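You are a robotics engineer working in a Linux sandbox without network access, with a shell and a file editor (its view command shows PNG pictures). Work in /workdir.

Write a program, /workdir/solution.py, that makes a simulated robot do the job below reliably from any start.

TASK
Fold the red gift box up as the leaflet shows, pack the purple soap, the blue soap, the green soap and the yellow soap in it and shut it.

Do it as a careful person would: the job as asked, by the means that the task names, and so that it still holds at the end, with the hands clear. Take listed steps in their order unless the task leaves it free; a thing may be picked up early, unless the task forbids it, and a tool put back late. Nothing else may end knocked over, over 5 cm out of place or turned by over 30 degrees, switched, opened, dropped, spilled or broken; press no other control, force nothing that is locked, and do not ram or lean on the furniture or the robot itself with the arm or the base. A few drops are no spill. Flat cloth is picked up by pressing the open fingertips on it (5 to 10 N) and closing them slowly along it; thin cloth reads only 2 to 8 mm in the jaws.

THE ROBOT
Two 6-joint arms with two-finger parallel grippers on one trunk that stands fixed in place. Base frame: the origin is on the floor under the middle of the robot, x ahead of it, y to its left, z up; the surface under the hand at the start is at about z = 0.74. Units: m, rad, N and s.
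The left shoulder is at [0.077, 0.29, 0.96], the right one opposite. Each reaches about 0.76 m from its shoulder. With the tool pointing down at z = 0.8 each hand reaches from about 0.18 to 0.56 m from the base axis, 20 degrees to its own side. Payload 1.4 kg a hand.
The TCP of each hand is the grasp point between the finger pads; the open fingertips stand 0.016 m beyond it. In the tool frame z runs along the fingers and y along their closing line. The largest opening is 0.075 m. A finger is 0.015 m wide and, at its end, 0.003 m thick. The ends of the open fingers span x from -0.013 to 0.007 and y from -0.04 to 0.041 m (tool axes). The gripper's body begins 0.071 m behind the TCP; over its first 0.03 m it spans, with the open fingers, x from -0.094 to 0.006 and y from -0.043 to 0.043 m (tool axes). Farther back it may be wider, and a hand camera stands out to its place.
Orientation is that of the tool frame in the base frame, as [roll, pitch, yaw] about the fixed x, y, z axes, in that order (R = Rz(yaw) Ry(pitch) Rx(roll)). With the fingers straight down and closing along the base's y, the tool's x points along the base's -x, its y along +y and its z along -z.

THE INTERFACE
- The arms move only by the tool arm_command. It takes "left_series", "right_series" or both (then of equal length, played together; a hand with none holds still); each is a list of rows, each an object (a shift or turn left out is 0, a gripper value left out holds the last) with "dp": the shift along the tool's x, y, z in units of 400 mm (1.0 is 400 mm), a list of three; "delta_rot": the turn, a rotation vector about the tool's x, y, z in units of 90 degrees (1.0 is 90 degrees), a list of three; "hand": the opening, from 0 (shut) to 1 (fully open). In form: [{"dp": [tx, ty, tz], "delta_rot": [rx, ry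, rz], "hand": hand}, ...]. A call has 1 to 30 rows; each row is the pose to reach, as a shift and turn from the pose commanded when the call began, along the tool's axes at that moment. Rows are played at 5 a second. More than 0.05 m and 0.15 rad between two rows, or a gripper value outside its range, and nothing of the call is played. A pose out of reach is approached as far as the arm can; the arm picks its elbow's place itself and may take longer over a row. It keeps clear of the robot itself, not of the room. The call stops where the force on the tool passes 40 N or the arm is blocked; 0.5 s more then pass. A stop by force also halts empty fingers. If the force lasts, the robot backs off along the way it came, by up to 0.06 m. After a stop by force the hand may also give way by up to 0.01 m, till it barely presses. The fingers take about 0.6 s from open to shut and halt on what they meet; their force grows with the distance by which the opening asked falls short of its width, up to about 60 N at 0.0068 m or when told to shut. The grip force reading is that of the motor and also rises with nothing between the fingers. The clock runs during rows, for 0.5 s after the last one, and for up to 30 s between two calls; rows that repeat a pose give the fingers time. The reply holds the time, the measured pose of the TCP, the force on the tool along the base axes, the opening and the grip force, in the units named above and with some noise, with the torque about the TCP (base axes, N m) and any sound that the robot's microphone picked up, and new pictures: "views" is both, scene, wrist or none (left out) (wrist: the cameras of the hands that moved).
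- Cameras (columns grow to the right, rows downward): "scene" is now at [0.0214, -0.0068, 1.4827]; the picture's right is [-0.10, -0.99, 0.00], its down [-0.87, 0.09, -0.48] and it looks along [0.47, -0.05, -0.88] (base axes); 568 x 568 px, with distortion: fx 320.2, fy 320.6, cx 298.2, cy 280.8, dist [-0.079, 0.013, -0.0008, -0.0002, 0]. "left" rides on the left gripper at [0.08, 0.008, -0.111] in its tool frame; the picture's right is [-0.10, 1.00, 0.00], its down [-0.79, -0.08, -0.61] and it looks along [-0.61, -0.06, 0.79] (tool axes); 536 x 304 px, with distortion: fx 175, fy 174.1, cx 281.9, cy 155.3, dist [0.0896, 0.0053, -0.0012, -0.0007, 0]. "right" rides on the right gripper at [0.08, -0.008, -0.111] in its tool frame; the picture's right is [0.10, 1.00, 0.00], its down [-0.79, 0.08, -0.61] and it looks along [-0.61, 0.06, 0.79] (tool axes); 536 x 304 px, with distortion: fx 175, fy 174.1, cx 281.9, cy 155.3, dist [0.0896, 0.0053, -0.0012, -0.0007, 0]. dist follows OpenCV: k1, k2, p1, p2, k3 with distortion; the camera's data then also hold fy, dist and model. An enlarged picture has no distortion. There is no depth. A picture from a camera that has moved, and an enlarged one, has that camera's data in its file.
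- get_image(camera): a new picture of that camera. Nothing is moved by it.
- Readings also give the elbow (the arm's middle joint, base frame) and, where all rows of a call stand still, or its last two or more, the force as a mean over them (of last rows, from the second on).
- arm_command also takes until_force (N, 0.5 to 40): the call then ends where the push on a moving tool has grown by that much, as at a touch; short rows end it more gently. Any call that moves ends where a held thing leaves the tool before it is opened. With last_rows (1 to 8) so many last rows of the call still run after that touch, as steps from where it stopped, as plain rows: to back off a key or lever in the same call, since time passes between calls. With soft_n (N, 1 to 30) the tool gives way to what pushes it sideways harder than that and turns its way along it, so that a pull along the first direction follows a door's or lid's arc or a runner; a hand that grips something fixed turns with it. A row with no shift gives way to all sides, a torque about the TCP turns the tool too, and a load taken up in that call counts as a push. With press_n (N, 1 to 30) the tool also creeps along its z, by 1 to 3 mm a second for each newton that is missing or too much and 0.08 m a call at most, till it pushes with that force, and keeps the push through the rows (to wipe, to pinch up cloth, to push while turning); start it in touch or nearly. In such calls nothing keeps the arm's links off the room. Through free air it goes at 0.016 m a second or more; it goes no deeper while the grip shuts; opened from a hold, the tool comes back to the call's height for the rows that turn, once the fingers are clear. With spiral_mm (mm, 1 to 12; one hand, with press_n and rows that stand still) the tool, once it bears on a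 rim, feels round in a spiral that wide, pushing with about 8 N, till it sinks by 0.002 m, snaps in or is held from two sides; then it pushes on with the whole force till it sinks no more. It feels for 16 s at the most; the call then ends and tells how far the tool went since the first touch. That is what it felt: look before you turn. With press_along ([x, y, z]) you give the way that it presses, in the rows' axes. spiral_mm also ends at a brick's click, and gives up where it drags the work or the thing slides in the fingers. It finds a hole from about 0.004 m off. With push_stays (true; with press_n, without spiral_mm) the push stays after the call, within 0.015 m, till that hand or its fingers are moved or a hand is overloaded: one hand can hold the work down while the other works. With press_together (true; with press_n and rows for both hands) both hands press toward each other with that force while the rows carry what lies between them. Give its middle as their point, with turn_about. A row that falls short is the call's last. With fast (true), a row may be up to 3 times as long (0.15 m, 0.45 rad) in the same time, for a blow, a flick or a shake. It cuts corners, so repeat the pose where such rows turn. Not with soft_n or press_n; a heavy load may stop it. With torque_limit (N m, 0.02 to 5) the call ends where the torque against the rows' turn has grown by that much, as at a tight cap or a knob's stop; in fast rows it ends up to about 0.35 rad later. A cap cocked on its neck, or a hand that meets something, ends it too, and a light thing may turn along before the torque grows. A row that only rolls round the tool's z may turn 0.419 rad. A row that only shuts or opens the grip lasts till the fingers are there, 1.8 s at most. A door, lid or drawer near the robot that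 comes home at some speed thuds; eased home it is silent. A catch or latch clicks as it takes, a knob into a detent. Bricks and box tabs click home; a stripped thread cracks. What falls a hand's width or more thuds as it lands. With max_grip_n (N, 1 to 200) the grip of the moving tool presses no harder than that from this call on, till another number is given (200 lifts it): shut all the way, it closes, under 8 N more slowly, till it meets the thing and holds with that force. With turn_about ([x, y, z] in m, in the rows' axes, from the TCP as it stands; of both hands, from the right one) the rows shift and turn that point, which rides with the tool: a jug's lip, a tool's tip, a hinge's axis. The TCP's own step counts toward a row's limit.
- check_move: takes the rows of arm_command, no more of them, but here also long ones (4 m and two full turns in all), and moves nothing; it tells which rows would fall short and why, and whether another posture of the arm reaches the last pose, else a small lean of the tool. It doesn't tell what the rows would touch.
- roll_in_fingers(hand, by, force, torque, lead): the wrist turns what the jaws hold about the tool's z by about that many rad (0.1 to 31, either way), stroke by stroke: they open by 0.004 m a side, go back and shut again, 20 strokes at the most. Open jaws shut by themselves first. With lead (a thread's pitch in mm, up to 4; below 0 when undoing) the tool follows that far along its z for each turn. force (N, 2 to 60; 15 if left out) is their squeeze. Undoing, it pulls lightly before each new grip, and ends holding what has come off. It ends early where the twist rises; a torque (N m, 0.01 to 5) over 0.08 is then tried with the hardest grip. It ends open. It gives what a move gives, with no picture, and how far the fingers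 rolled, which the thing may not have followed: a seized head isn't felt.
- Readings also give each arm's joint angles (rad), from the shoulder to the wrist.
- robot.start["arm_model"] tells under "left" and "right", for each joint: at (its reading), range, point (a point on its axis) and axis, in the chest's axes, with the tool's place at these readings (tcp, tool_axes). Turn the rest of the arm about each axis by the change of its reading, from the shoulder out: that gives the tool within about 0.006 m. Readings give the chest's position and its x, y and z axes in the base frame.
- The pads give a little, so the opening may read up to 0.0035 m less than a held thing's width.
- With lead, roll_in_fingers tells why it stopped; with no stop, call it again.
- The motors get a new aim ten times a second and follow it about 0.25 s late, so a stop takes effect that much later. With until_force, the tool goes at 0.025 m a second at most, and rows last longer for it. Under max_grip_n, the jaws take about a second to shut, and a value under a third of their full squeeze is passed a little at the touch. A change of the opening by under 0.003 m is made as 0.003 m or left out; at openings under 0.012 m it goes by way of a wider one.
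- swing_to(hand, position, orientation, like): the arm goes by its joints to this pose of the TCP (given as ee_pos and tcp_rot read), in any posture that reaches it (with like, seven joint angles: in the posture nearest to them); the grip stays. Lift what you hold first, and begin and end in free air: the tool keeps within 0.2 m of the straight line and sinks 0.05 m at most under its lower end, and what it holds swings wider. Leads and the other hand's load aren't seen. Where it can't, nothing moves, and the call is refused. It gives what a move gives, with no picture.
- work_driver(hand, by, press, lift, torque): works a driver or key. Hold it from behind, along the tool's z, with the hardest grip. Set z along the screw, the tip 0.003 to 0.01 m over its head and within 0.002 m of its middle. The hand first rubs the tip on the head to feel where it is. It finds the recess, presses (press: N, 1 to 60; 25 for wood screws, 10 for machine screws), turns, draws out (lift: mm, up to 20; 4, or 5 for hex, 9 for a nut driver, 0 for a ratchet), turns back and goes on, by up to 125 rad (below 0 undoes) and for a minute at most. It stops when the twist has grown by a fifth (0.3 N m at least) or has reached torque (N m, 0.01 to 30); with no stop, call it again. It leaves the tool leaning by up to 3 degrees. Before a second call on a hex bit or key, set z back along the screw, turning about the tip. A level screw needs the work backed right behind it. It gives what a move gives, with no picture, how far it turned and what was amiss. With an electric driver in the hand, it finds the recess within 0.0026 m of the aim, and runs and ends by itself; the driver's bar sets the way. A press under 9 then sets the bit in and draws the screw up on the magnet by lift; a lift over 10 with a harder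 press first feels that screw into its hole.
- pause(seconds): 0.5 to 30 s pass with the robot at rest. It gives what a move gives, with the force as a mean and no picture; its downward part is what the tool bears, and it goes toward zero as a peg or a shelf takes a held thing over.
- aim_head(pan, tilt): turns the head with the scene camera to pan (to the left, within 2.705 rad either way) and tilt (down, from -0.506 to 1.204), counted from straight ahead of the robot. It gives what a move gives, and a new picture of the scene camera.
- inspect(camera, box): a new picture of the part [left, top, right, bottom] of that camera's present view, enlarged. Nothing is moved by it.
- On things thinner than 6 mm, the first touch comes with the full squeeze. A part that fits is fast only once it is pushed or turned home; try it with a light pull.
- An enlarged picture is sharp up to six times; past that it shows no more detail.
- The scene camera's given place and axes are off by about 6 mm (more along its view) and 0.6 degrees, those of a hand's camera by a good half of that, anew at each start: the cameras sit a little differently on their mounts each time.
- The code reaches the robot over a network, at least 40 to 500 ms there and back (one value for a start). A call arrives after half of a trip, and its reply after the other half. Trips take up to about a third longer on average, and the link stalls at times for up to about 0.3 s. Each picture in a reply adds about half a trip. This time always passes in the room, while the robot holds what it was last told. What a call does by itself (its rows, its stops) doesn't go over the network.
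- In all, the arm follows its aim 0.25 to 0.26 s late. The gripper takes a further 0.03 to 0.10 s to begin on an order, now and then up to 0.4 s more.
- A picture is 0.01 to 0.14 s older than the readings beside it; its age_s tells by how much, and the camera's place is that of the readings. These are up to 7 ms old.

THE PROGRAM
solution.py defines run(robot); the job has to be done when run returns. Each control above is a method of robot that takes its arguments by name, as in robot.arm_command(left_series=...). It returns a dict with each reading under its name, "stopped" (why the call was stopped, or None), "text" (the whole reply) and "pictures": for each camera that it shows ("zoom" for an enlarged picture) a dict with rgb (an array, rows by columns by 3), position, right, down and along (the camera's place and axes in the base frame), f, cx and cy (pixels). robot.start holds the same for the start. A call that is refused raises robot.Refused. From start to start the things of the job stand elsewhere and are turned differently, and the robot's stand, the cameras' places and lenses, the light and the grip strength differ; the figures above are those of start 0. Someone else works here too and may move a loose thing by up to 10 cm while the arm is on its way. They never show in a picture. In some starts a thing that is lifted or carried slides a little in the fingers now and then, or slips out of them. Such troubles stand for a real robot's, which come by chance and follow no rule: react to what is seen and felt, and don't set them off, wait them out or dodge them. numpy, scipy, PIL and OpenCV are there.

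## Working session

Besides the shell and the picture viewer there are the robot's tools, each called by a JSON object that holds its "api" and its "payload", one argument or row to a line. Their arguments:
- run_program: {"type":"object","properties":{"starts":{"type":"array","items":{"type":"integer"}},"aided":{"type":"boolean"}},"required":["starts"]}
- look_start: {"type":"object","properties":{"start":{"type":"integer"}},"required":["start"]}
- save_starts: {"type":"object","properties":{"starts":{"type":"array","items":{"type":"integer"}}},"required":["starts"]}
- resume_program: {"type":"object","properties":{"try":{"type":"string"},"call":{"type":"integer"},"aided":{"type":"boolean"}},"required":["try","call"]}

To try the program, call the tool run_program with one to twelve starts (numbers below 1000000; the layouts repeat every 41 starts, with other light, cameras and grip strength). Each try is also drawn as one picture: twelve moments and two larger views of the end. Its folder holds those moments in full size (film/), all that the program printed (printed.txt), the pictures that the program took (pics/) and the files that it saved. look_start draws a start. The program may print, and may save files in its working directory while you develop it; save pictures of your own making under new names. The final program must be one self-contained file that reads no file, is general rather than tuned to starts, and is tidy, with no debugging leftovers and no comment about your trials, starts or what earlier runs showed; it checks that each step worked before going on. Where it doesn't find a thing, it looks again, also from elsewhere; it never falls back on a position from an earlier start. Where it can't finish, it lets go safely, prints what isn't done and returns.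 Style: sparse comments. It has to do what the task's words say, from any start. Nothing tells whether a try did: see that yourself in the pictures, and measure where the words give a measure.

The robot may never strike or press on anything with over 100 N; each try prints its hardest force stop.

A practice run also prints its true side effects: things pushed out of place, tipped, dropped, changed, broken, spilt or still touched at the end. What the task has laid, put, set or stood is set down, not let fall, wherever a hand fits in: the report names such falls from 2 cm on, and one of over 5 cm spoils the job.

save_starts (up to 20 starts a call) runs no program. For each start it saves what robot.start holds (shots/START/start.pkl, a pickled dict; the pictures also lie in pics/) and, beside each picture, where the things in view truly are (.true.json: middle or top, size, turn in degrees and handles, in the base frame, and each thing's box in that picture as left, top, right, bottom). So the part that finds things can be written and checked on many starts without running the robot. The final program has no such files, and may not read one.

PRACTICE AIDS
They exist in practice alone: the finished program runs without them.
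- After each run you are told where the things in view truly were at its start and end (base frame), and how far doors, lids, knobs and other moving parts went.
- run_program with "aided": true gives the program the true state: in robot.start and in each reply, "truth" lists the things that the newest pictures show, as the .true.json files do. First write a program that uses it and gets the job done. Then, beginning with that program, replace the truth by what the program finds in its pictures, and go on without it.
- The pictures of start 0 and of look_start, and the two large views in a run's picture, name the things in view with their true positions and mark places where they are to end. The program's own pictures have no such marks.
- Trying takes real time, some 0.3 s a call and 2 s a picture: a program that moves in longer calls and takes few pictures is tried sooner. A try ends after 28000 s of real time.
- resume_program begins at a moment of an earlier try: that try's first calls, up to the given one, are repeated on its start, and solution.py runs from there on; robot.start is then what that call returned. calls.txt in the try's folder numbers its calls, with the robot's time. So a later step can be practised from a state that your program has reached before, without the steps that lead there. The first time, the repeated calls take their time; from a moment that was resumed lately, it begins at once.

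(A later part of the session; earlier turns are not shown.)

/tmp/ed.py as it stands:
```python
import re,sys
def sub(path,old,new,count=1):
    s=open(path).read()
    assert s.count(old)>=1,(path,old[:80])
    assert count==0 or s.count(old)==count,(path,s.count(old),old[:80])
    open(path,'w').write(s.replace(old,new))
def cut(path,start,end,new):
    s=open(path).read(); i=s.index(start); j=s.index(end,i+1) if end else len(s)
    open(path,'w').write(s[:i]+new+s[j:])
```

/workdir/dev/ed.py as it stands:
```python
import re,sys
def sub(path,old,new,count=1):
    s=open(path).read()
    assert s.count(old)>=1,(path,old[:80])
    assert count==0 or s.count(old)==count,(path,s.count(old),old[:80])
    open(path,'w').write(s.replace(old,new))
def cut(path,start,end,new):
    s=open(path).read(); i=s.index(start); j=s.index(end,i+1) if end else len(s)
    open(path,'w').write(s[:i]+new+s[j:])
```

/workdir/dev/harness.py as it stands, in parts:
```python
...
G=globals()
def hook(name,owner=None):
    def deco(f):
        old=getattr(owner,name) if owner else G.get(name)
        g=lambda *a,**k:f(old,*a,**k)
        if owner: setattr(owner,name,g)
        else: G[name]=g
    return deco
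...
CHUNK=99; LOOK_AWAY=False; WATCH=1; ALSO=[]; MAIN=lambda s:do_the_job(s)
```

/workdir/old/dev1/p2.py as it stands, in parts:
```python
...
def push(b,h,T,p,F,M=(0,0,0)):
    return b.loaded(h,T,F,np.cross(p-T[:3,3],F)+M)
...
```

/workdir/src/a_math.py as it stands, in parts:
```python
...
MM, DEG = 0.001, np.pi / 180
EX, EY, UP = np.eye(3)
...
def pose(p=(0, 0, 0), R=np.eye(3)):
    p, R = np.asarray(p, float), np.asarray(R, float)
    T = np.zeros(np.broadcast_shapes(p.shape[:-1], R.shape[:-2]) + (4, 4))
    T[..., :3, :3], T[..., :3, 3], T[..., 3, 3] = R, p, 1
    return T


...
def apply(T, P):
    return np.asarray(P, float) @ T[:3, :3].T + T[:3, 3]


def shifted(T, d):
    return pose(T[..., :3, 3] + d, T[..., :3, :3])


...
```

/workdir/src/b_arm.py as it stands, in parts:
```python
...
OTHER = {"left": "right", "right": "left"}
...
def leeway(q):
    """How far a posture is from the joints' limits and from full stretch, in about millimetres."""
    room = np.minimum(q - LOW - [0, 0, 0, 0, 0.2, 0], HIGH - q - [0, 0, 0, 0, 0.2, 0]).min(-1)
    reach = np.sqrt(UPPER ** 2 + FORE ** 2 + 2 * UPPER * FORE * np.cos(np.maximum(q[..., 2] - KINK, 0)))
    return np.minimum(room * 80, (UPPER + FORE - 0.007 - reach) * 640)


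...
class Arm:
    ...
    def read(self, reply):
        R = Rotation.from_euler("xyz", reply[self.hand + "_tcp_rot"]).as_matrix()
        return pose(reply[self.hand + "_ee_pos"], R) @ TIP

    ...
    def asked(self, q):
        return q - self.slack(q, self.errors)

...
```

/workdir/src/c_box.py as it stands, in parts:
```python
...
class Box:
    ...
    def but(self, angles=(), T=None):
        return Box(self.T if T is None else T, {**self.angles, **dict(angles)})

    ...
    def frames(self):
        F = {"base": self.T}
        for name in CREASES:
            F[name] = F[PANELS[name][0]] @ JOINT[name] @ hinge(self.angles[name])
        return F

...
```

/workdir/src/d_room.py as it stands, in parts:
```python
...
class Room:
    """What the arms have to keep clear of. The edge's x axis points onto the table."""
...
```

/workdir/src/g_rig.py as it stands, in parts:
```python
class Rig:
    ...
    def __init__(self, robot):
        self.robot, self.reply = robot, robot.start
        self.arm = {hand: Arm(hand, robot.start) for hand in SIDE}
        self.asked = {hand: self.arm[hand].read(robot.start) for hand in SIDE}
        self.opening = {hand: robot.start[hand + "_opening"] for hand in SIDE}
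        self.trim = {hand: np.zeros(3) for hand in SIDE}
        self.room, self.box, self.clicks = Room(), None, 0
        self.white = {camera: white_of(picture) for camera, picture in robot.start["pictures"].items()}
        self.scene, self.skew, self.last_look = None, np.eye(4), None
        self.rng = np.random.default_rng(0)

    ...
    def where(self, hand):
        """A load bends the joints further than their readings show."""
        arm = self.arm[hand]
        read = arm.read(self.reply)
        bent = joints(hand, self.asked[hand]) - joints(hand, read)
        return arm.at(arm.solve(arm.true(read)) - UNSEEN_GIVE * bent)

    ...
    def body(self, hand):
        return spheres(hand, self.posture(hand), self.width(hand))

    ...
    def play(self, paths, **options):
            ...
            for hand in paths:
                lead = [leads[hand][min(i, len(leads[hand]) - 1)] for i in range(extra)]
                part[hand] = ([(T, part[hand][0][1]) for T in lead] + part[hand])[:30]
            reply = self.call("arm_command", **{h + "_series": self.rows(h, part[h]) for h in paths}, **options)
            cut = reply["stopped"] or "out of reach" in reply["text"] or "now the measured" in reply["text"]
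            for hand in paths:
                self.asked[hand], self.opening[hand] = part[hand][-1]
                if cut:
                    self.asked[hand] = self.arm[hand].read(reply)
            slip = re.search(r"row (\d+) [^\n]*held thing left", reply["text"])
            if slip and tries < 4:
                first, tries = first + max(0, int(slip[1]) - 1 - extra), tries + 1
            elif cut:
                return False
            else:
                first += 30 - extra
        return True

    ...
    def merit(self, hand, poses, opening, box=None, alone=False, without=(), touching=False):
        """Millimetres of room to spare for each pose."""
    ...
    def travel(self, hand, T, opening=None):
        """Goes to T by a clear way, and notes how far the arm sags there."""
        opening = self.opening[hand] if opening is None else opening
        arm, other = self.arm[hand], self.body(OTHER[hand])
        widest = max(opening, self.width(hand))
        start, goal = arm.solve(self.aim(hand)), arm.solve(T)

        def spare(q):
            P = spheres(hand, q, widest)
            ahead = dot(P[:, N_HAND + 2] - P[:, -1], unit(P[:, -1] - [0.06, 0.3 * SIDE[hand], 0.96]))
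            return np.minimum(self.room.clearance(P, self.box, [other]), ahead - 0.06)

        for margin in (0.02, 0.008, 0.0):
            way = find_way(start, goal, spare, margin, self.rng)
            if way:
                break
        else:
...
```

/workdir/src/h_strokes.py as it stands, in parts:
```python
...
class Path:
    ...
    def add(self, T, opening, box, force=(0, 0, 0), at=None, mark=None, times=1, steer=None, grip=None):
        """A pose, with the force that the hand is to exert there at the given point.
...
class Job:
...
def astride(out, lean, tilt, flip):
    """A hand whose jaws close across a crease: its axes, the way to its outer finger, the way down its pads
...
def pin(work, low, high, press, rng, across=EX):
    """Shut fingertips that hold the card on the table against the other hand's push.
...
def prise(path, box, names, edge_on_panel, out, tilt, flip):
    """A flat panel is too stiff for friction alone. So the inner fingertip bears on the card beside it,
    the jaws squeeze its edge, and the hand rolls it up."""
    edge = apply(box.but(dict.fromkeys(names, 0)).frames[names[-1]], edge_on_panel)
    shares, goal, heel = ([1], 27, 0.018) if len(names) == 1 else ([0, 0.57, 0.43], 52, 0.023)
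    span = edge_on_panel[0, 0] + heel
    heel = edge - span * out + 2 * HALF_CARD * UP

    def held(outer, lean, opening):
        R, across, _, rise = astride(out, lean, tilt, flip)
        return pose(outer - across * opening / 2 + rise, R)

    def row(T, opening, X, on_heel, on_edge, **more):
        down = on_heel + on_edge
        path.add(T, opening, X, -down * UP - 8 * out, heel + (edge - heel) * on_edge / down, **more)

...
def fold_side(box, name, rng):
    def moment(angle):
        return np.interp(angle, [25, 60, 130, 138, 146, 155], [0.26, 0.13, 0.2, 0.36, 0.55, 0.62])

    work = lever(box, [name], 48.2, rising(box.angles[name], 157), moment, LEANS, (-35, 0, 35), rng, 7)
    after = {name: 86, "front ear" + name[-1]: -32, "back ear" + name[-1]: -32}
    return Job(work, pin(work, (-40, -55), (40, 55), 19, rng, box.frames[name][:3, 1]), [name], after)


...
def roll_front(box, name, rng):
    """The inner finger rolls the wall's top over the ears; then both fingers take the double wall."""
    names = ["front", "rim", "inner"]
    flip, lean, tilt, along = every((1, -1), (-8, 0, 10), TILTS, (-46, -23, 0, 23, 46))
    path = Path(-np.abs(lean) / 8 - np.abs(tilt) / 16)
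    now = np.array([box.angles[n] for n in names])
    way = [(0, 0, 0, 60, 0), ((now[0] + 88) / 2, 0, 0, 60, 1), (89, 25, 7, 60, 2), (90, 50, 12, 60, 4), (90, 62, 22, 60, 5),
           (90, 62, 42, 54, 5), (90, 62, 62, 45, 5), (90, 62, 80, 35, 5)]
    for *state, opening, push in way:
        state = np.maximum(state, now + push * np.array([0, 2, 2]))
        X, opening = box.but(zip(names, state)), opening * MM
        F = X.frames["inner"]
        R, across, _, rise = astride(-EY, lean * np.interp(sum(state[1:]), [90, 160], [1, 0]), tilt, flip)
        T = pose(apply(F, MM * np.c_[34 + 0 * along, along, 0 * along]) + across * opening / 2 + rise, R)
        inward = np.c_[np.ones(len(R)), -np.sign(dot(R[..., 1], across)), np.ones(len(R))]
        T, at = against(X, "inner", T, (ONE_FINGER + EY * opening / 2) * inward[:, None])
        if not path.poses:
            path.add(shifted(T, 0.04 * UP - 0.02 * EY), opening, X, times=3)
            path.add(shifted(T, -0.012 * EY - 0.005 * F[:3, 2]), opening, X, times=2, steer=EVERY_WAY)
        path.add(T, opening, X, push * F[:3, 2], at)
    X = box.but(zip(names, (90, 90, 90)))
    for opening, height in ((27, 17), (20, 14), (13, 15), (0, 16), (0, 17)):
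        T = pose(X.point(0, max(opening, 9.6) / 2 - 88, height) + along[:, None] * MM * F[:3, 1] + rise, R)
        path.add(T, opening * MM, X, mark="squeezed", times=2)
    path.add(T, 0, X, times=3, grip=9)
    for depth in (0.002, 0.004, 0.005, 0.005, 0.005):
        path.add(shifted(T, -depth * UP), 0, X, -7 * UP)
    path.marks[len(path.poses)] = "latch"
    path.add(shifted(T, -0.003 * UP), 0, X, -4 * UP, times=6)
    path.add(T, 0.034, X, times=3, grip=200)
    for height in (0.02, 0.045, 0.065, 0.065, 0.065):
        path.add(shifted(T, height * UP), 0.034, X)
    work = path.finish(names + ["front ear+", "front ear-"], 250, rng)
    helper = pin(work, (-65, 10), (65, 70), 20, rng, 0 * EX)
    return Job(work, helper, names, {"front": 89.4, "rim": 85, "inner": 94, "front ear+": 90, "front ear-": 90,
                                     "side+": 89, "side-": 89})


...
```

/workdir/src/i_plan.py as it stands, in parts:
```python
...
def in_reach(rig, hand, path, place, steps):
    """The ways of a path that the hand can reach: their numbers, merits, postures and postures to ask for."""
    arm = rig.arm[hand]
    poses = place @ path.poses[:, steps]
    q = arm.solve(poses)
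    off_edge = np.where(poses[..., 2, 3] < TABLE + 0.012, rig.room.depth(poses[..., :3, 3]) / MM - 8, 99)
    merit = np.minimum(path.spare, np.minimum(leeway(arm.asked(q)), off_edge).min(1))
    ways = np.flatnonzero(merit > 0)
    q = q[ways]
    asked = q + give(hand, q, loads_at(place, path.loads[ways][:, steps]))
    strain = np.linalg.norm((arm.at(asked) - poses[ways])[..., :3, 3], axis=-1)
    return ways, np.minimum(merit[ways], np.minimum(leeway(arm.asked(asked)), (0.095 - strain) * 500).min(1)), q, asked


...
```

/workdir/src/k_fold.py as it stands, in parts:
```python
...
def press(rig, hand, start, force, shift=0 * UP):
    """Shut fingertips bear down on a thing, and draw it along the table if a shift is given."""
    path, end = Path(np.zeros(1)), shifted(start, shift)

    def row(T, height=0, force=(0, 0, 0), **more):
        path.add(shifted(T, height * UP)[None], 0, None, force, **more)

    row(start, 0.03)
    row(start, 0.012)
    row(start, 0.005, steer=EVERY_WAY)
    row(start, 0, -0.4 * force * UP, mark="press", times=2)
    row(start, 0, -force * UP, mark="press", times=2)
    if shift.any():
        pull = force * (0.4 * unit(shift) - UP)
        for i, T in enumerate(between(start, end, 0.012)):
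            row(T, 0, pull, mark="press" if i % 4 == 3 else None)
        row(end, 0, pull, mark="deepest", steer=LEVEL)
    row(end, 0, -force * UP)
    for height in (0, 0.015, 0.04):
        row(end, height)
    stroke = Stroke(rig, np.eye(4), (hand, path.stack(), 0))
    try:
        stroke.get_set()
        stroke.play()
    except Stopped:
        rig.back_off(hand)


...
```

```bash
cd /workdir && python - <<'E'
import sys; sys.path.insert(0,'dev')
from ed import *
P='src/h_strokes.py'
cut(P,'''    way = [(0, 0, 0, 60, 0), ((now[0] + 88) / 2''','''        inward = np.c_[np.ones(len(R))''','''    # Three angles, how far from its crease the inner wall is touched, the opening and the push.
    way = [(0, 0, 0, 34, 60, 0), ((now[0] + 88) / 2, 0, 0, 34, 60, 1), (89, 25, 7, 34, 60, 2), (90, 48, 12, 28, 60, 4),
           (90, 58, 20, 20, 60, 7), (90, 72, 20, 13, 54, 11), (90, 88, 16, 12, 46, 14), (90, 88, 16, 12, 46, 14),
           (90, 86, 26, 22, 46, 7), (90, 84, 40, 32, 44, 5), (90, 82, 60, 34, 35, 4)]
    for *state, reach, opening, push in way:
        state = np.maximum(state, now * [1, 1, 0.6 if push > 4 else 1])
        X, opening = box.but(zip(names, state)), opening * MM
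        F = X.frames["inner"]
        R, across, _, rise = astride(-EY, lean * np.interp(sum(state[1:]), [90, 140], [1, 0]), tilt, flip)
        T = pose(apply(F, MM * np.c_[reach + 0 * along, along, 0 * along]) + across * opening / 2 + rise, R)
''')
sub(P,'''path.add(shifted(T, -0.012 * EY - 0.005 * F[:3, 2]), opening''','''path.add(shifted(T, -0.008 * EY - 0.012 * F[:3, 2]), opening''')
sub(P,"([0, 0.57, 0.43], 52, 0.023)","([0, 0.57, 0.43], 57, 0.023)")
P='src/k_fold.py'
sub(P,'''    row(start, 0, -force * UP, mark="press", times=2)
''','''    for share in (0.6, 0.8):
        row(start, 0, -share * force * UP)
    row(start, 0, -force * UP, mark="press", times=2)
''')
P='src/g_rig.py'
sub(P,'''        self.room, self.box, self.clicks = Room(), None, 0
''','''        self.room, self.box, self.clicks, self.halted = Room(), None, 0, set()
''')
sub(P,'''                    self.asked[hand] = self.arm[hand].read(reply)
''','''                    self.asked[hand] = self.arm[hand].read(reply)
                    self.halted.add(hand)
''')
sub(P,'''        arm, other = self.arm[hand], self.body(OTHER[hand])
        widest''','''        arm, other = self.arm[hand], self.body(OTHER[hand])
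        if hand in self.halted:
            # After a stop, only a reading in free air tells what the arm is now told.
            self.asked[hand], self.trim[hand] = arm.read(self.reply), np.zeros(3)
            self.halted.remove(hand)
        widest''')
E
grep -B3 "force on the tool passed" runs/075_start*/log.txt | cut -c1-190 | grep -v "^--" | sed 's/runs.075_//; s/.log.txt//' | head -30
```

```text
start0-     221 6 table 0,0,0  w50 e[0 -3 -1] L[0 0 -4] x[0 0 0] F[-3 1 4] t0 | e[0 0 3] F[-2 -1 12] t2
start0-     222 8 table 0,0,0  w50 e[-1 -3 0] L[0 0 -13] x[0 0 0] F[-1 -3 18] t0 | e[0 -1 3] F[-3 0 23] t3
start0-     224 17 held 6,9,7 true 6,8,8 d [-1.  1.] w51 e[0 -1 0] L[0 9 -1] x[0 0 0] F[0 -9 -1] t0 | e[1 -1 4] F[-2 3 25] t4
start0:  ! 225 stopped in row 2 (right hand): the force on the tool passed its limit at 40 N (the readings are from after the stop); the commanded pose is now the measured o
start26-     106 31  27 true 27 d [-1.  2.] w62 e[1 -3 1] L[-8 0 -13] x[0 0 0] F[5 -3 16] t-1 | e[2 1 -2] F[-3 0 24] t-2
start26-     107 37  7  w50 e[0 -1 -1] L[0 0 0] x[0 0 0] F[1 1 2] t-1 | e[1 0 -2] F[-2 0 23] t-2
start26-     108 39 table 7  w50 e[3 -3 0] L[0 0 -5] x[0 0 0] F[2 -10 21] t-1 | e[1 0 -2] F[-1 1 24] t-2
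start26:  ! 109 stopped in row 4 (left hand): the force on the tool passed its limit at 46 N (the readings are from after the stop); the commanded pose is now the measured o
start4-     100 4  0  w66 e[-1 -2 0] L[0 0 0] x[0 0 0] F[2 1 2] t-1 | e[-3 0 1] F[-1 -2 6] t2
start4-     101 6 table 0  w66 e[1 -4 -3] L[0 0 -4] x[0 0 0] F[0 0 2] t-1 | e[-3 0 1] F[0 -1 6] t2
start4-     102 8 table 0  w66 e[3 -7 -5] L[0 0 -13] x[0 0 0] F[6 -2 16] t-1 | e[-2 0 1] F[1 1 18] t2
start4:  ! 103 stopped in row 5 (left hand): the force on the tool passed its limit at 42 N (the readings are from after the stop); the commanded pose is now the measured on
start9-     70 4  0  w66 e[0 0 -1] L[0 0 0] x[0 0 0] F[4 0 1] t-1 | e[-2 1 -1] F[-2 2 10] t-1
start9-     71 6 table 0  w66 e[1 -1 0] L[0 0 -4] x[0 0 0] F[3 -1 7] t-0 | e[-2 1 -1] F[-2 2 11] t-1
start9-     72 8 table 0  w66 e[2 1 1] L[0 0 -13] x[0 0 0] F[-2 -1 15] t-0 | e[-2 1 -1] F[-3 0 17] t-1
start9:  ! 73 stopped in row 3 (right hand): the force on the tool passed its limit at 40 N (the readings are from after the stop); the commanded pose is now the measured on
start9-     84 4  3  w66 e[-1 -1 -2] L[0 0 0] x[0 0 0] F[-2 -1 -1] t-1 | e[-1 10 -1] F[0 1 9] t4
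start9-     85 6 table 3  w66 e[1 -2 0] L[0 0 -4] x[0 0 0] F[-1 -1 6] t1 | e[-1 10 -1] F[0 1 8] t4
start9-     86 8 table 3  w66 e[1 -2 0] L[0 0 -13] x[0 0 0] F[1 -2 18] t1 | e[-2 9 -1] F[1 2 20] t5
start9:  ! 87 stopped in row 3 (right hand): the force on the tool passed its limit at 40 N (the readings are from after the stop); the commanded pose is now the measured on
```

```bash
cd /workdir && python - <<'E'
import sys; sys.path.insert(0,'dev')
from ed import *
P='src/i_plan.py'
sub(P,'''    return ways, np.minimum(merit[ways], np.minimum(leeway(arm.asked(asked)), (0.095 - strain) * 500).min(1)), q, asked
''','''    # A tightly folded arm reads its force badly.
    unfolded = np.where(path.loads[ways][:, steps, 2] < -10, (2.7 - q[..., 2]) * 25, 99)
    ease = np.minimum.reduce([leeway(arm.asked(asked)), (0.095 - strain) * 500, unfolded])
    return ways, np.minimum(merit[ways], ease.min(1)), q, asked
''')
P='src/h_strokes.py'
sub(P,", 19, rng",", 17, rng",0)
sub(P,"pin(work, (-65, 10), (65, 70), 20, rng","pin(work, (-65, 10), (65, 70), 17, rng")
E
cat > dev/x_full.py <<'E'
WATCH=1
@hook('perform')
def _(old,s,job,h,a,b):
    roll='side+' in job.after and 'rim' in job.after; back='back' in job.after; lid=back and job.after['back']>60
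    G.update(CHUNK=2 if lid or back or roll else 99,WATCH=3 if lid else 2 if back or roll else 1,ALSO=['front ear+','front ear-'] if roll else ['front','wing+','wing-','back ear+','back ear-'] if lid else []); old(s,job,h,a,b); G['CHUNK']=99
E
python mk.py dev/x_full.py 076_start1:292; cat mk.py
```

```text
2472 lines
# mk.py [aided] [EXTRA.py] [RUN:CALL]   -> solution.py with the dev harness
import sys,glob,base64,pickle,py_compile,numpy as np
A=sys.argv[1:]; src=''.join(open(f).read().rstrip()+'\n\n\n' for f in sorted(glob.glob('/workdir/src/[a-w]_*.py')))
if A==['final']: out=src.rstrip()+'\n'
else:
    ck=[a for a in A if ':' in a]; st=None
    if ck: run,n=ck[0].split(':'); st=base64.b64encode(open(glob.glob(f'/workdir/runs/{run}*/ck{n}.pkl')[0],'rb').read()).decode()
    out=src+f'STATE={st!r}\n'+open('/workdir/dev/harness.py').read()
    for a in A:
        if a.endswith('.py'): out+=open(a).read()
open('/workdir/solution.py','w').write(out); py_compile.compile('/workdir/solution.py',doraise=True); print(len(out.split('\n')),'lines')
```

{"api": "resume_program", "payload": {
  "try": "076_start1",
  "call": 292,
  "aided": true
}}

```text
start 1: the program ran to its end; ended at 1451 s after 530 calls; force stops 0; side effects: none; picture: runs/077_start1/film.png
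truly, at the start (base frame, m): red gift box middle [0.352, -0.116, 0.741], turned 126.0 degrees; soap middle [0.656, 0.167, 0.75], turned -65.0 degrees; red gift box inside top [0.35, -0.117, 0.743], turned 126.0 degrees; soap middle [0.594, -0.001, 0.75], turned 103.0 degrees; soap middle [0.475, 0.075, 0.75], turned 126.0 degrees; soap middle [0.55, 0.132, 0.75], turned 176.0 degrees; red gift box left side middle [0.42, -0.209, 0.741], turned to 0.0 degrees (shut 90.0, open 0.0); red gift box back wall middle [0.262, -0.181, 0.741], turned to -0.0 degrees (shut 90.0, open 0.0); red gift box left back ear middle [0.331, -0.274, 0.741], turned to 0.0 degrees (shut 90.0, open 0.0); gift box leaflet middle [0.478, -0.348, 0.875], turned -135.0 degrees; red gift box right front ear middle [0.374, 0.044, 0.741], turned to -0.0 degrees (shut 90.0, open 0.0); red gift box front wall middle [0.441, -0.05, 0.741], turned to -0.0 degrees (shut 90.0, open 0.0); red gift box left front ear middle [0.511, -0.143, 0.741], turned to -0.0 degrees (shut 90.0, open 0.0); red gift box right side middle [0.283, -0.023, 0.741], turned to 0.0 degrees (shut 90.0, open 0.0); red gift box right back ear middle [0.194, -0.088, 0.741], turned to 0.0 degrees (shut 90.0, open 0.0); red gift box wall top middle [0.463, -0.034, 0.741], turned to -0.0 degrees (shut 90.0, open 0.0)
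truly, at the end (base frame, m): red gift box middle [0.478, 0.016, 0.741], turned 145.0 degrees; soap middle [0.656, 0.167, 0.75], turned -65.0 degrees; red gift box inside top [0.477, 0.015, 0.743], turned 145.0 degrees; soap middle [0.648, 0.068, 0.75], turned 179.0 degrees; soap middle [0.554, 0.265, 0.75], turned 180.0 degrees; soap middle [0.662, 0.263, 0.75], turned 179.0 degrees; red gift box lid flap middle [0.35, -0.166, 0.892], turned to 61.4 degrees (shut 90.0, open 0.0); gift box leaflet middle [0.478, -0.348, 0.875], turned -135.0 degrees; red gift box lid middle [0.373, -0.133, 0.809], turned to 51.4 degrees (shut 90.0, open 0.0); red gift box right lid wing middle [0.31, -0.073, 0.823], turned to 93.8 degrees (shut 90.0, open 0.0); red gift box left lid wing middle [0.45, -0.172, 0.823], turned to 94.1 degrees (shut 90.0, open 0.0); red gift box right side middle [0.403, 0.069, 0.766], turned to 89.1 degrees (shut 90.0, open 0.0); red gift box wall top middle [0.526, 0.085, 0.79], turned to 88.5 degrees (shut 90.0, open 0.0); red gift box front wall middle [0.528, 0.087, 0.766], turned to 89.4 degrees (shut 90.0, open 0.0); red gift box inner wall middle [0.524, 0.082, 0.766], turned to 90.7 degrees (shut 90.0, open 0.0); red gift box back wall middle [0.414, -0.074, 0.742], turned to 2.1 degrees (shut 90.0, open 0.0)
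truly, parts that move: red gift box left side turns from 90 (shut) to 0 (open) degrees: 0 at the start, 0 to 90.2 on the way, 89.1 at the end; red gift box back wall turns from 90 (shut) to 0 (open) degrees: -0 at the start, -0.2 to 15.1 on the way, 2.1 at the end; red gift box left back ear turns from 90 (shut) to 0 (open) degrees: 0 at the start, -34.6 to 172 on the way, 102.2 at the end; red gift box right front ear turns from 90 (shut) to 0 (open) degrees: -0 at the start, -0 to 100.1 on the way, 89.6 at the end; red gift box front wall turns from 90 (shut) to 0 (open) degrees: -0 at the start, -0.2 to 92.1 on the way, 89.4 at the end; red gift box left front ear turns from 90 (shut) to 0 (open) degrees: -0 at the start, -0 to 102.2 on the way, 89.6 at the end; red gift box right side turns from 90 (shut) to 0 (open) degrees: 0 at the start, 0 to 90.2 on the way, 89.1 at the end; red gift box right back ear turns from 90 (shut) to 0 (open) degrees: 0 at the start, -14.5 to 171 on the way, 91.4 at the end
VIS[be+-25/-14] frontL !324:click, click prs=90,85,93 be+R=90 be-R=72 be-R=102 pkL(8) tow wing+L=0 wing+L=61 wing+L=94 wing-R=94 tow flapR=61 backR=5,38 backR=2,46 backR=0,52 backR=0,53 backR=0,51 backR=0,53 backR=0,53 backR=0,53 backR=0,54 FAILED the back does not stay folded | n=822 clock=1449 t=918
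```

```bash
cd /workdir && cut -c1-200 runs/077_start1/log.txt | grep -v "^## VIS" | awk '/job back /{c++} c<=2' | sed -n 4,200p | sed 's/ x\[0 0 0\]//; s/ d \[[^]]*\]//' | awk '!/ (table|press) /' | cut -c1-170
```

```text
  job front left z [-0.34  0.   -0.94] x [ 0.9  0.  -0.3] p [ 23. -74.] | pin [28. 37.] [ 0.25 -0.4  -0.88] from 38,14,2
     300 2  38,14,2  w60 e[0 -2 1] L[0 0 0] F[0 1 0] t-2 | e[-2 1 0] F[1 1 2] t-0
     301 4  38,14,2  w60 e[1 -3 1] L[0 0 0] F[2 2 0] t-2 | e[-2 3 0] F[-1 1 11] t0
     303 6  63,14,2 true 65,11,7,83,84 w60 e[-1 2 -3] L[0 1 0] F[-2 -1 -1] t-2 | e[-1 2 0] F[-3 1 20] t1
     305 8  90,48,12 true 92,42,18,100,102 w60 e[-2 -2 -2] L[0 2 -3] F[0 -3 5] t-2 | e[-1 2 0] F[-2 1 24] t1
     307 10  90,72,20 true 87,93,17,89,89 w54 e[-2 4 -7] L[0 0 -11] F[-2 2 7] t-2 | e[-1 3 0] F[-2 0 23] t2
     309 12  90,88,16 true 88,97,26,90,90 w47 e[-2 3 -7] L[0 -3 -14] F[-1 5 8] t-2 | e[-1 3 0] F[-2 -1 20] t2
     311 14  90,84,40 true 88,97,33,90,90 w44 e[-3 -5 0] L[0 -3 -4] F[0 2 7] t-2 | e[-1 3 0] F[-2 -1 20] t2
     312 16  90,90,90  w27 e[-4 0 3] L[0 0 0] F[-1 0 5] t-2 | e[-1 2 0] F[-1 -1 21] t2
     314 17 squeezed 90,90,90 true 89,98,54,90,90 w27 e[-4 0 3] L[0 0 0] F[-1 0 6] t-2 | e[-1 2 0] F[-1 0 20] t2
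     316 19 squeezed 90,90,90 true 89,97,62,90,90 w22 e[-4 1 5] L[0 0 0] F[3 0 10] t-2 | e[-1 2 0] F[-3 -1 19] t2
     318 21 squeezed 90,90,90 true 90,82,82,90,90 w17 e[-4 4 5] L[0 0 0] F[2 -1 8] t-2 | e[-1 2 0] F[-2 0 19] t2
     320 23 squeezed 90,90,90 true 90,71,109,90,90 w8 e[-4 1 3] L[0 0 0] F[4 1 6] t-2 | e[-1 2 0] F[-2 1 20] t2
     322 25 squeezed 90,90,90 true 90,72,109,90,90 w8 e[-4 2 2] L[0 0 0] F[4 0 4] t-2 | e[-1 2 0] F[-3 -1 20] t2
     323 27  90,90,90  w9 e[-4 1 2] L[0 0 0] F[1 0 5] t-2 | e[-1 2 0] F[-3 0 19] t2
  ! 324 heard: click, click
     325 29  90,90,90 true 90,80,100,90,90 w9 e[-5 0 3] L[0 0 -7] F[0 0 13] t-2 | e[-1 2 0] F[-1 1 20] t2
     327 31  90,90,90 true 90,80,100,90,90 w9 e[-6 1 2] L[0 0 -7] F[0 0 12] t-2 | e[-1 3 -1] F[-2 2 10] t2
     329 33 latch 90,90,90 true 90,80,100,90,90 w9 e[-5 1 2] L[0 0 -7] F[1 0 11] t-2 | e[-1 0 -3] F[2 3 0] t2
     331 2    w0 e[0 1 2] L[0 0 0] F[0 1 0] t1
     333 6    w0 e[-4 10 -11] L[0 0 -18] F[1 3 17] t-1
     true 90,90,91
     339 36  90,90,90 true 90,90,91,90,90 w9 e[-5 0 -2] L[0 0 -4] F[0 0 2] t-2 | e[0 0 1] F[1 1 1] t-2
     341 38  90,90,90 true 90,90,91,90,90 w9 e[-5 0 -2] L[0 0 -4] F[-1 0 2] t-2 | e[0 2 0] F[0 1 9] t-2
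     343 39  90,90,90 true 90,90,91,90,90 w9 e[-4 0 -2] L[0 0 -4] F[-1 0 1] t-2 | e[1 1 0] F[-3 2 18] t-1
     344 41  90,90,90  w34 e[-1 1 -3] L[0 0 0] F[0 0 -1] t-2 | e[1 2 -1] F[-2 1 24] t-1
     345 43  90,90,90  w34 e[0 1 -3] L[0 0 0] F[3 0 -1] t-2 | e[2 3 -1] F[-2 0 22] t-1
     346 45  90,90,90  w34 e[0 0 -2] L[0 0 0] F[2 0 -1] t-2 | e[1 1 0] F[0 1 6] t-1
     347 47  90,90,90  w34 e[0 0 -2] L[0 0 0] F[1 1 -1] t-2 | e[1 0 1] F[0 -1 -2] t-1
  box 350 144,262,0 moved [ 1. -0.] -0.0 err [ 0. -1.] -0.3 [0.07]  front 90 rim 85 inner 93 side+ 89/89 fe+ 90 be+ -20/-14 side- 90/90 fe- 90 be- -34/-33
CK 353 before back ear+ t=215 clock=652
  job back ear+ right z [ 0.42 -0.26 -0.87] x [-0.9  0.2 -0.5] p [ 79. 128.] | pin [ 27. -32.] [-0.24  0.14 -0.96] from -20
     357 4  -20  w0 e[0 0 -1] L[0 0 0] F[-1 0 3] t-0 | e[2 0 1] F[-2 -1 11] t-1
     358 13  92  w0 e[-2 -3 4] L[0 -2 0] F[0 -1 0] t0 | e[2 0 1] F[1 0 19] t-1
     359 15  120  w0 e[2 -1 3] L[1 -1 0] x[0 1 2] F[1 4 1] t0 | e[2 0 0] F[2 1 18] t-0
     360 17  148  w0 e[1 0 3] L[2 -1 0] x[-1 2 3] F[0 3 1] t0 | e[1 0 1] F[-2 0 19] t1
     362 19 deepest 176 true 171 w0 e[4 4 3] L[3 0 0] x[-1 2 3] F[-1 1 0] t0 | e[1 -2 1] F[-3 0 18] t1
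     363 27  92  w0 e[-1 0 1] L[0 0 0] F[0 0 -2] t0 | e[1 1 -1] F[0 1 -1] t1
  box 367 144,262,0 moved [ 0. -0.] -0.0 err [ 0. -1.] -0.3 [0.01]  front 90 rim 85 inner 93 side+ 89/89 fe+ 90 be+ 90/92 side- 90/90 fe- 90 be- -34/-33
CK 370 before back ear- t=247 clock=696
  job back ear- right z [-0.17 -0.5  -0.85] x [ 0.6  0.7 -0.5] p [-79. 126.] | pin [ 59. -36.] [-0.01 -0.07 -1.  ] from -34
     374 4  -34  w0 e[-2 1 -1] L[0 0 0] F[0 0 1] t-1 | e[1 -1 1] F[1 1 11] t-2
     375 13  86  w0 e[-3 -4 2] L[0 -2 0] F[0 1 1] t-0 | e[0 -1 1] F[0 0 20] t-1
     376 15  116  w0 e[1 -2 4] L[-1 -1 0] x[1 3 6] F[0 4 1] t-0 | e[2 -1 2] F[2 3 16] t-1
     377 17  146  w0 e[-2 -1 4] L[-2 -1 0] x[1 5 8] F[1 2 1] t-0 | e[1 -1 1] F[2 5 16] t-1
     379 19 deepest 176 true 73 w0 e[-4 3 1] L[-3 0 0] x[2 6 10] F[1 2 1] t-0 | e[1 -2 2] F[4 6 14] t-1
     380 27  86  w0 e[0 0 -2] L[0 0 0] F[0 0 -1] t-0 | e[1 0 -2] F[4 1 0] t-1
  box 383 144,263,0 moved [-0. -1.] -0.0 err [ 1. -1.] -0.3 [0.02]  front 90 rim 85 inner 93 side+ 89/89 fe+ 90 be+ 90/91 side- 90/90 fe- 90 be- 72/73
CK 386 before back ear- t=273 clock=725
```

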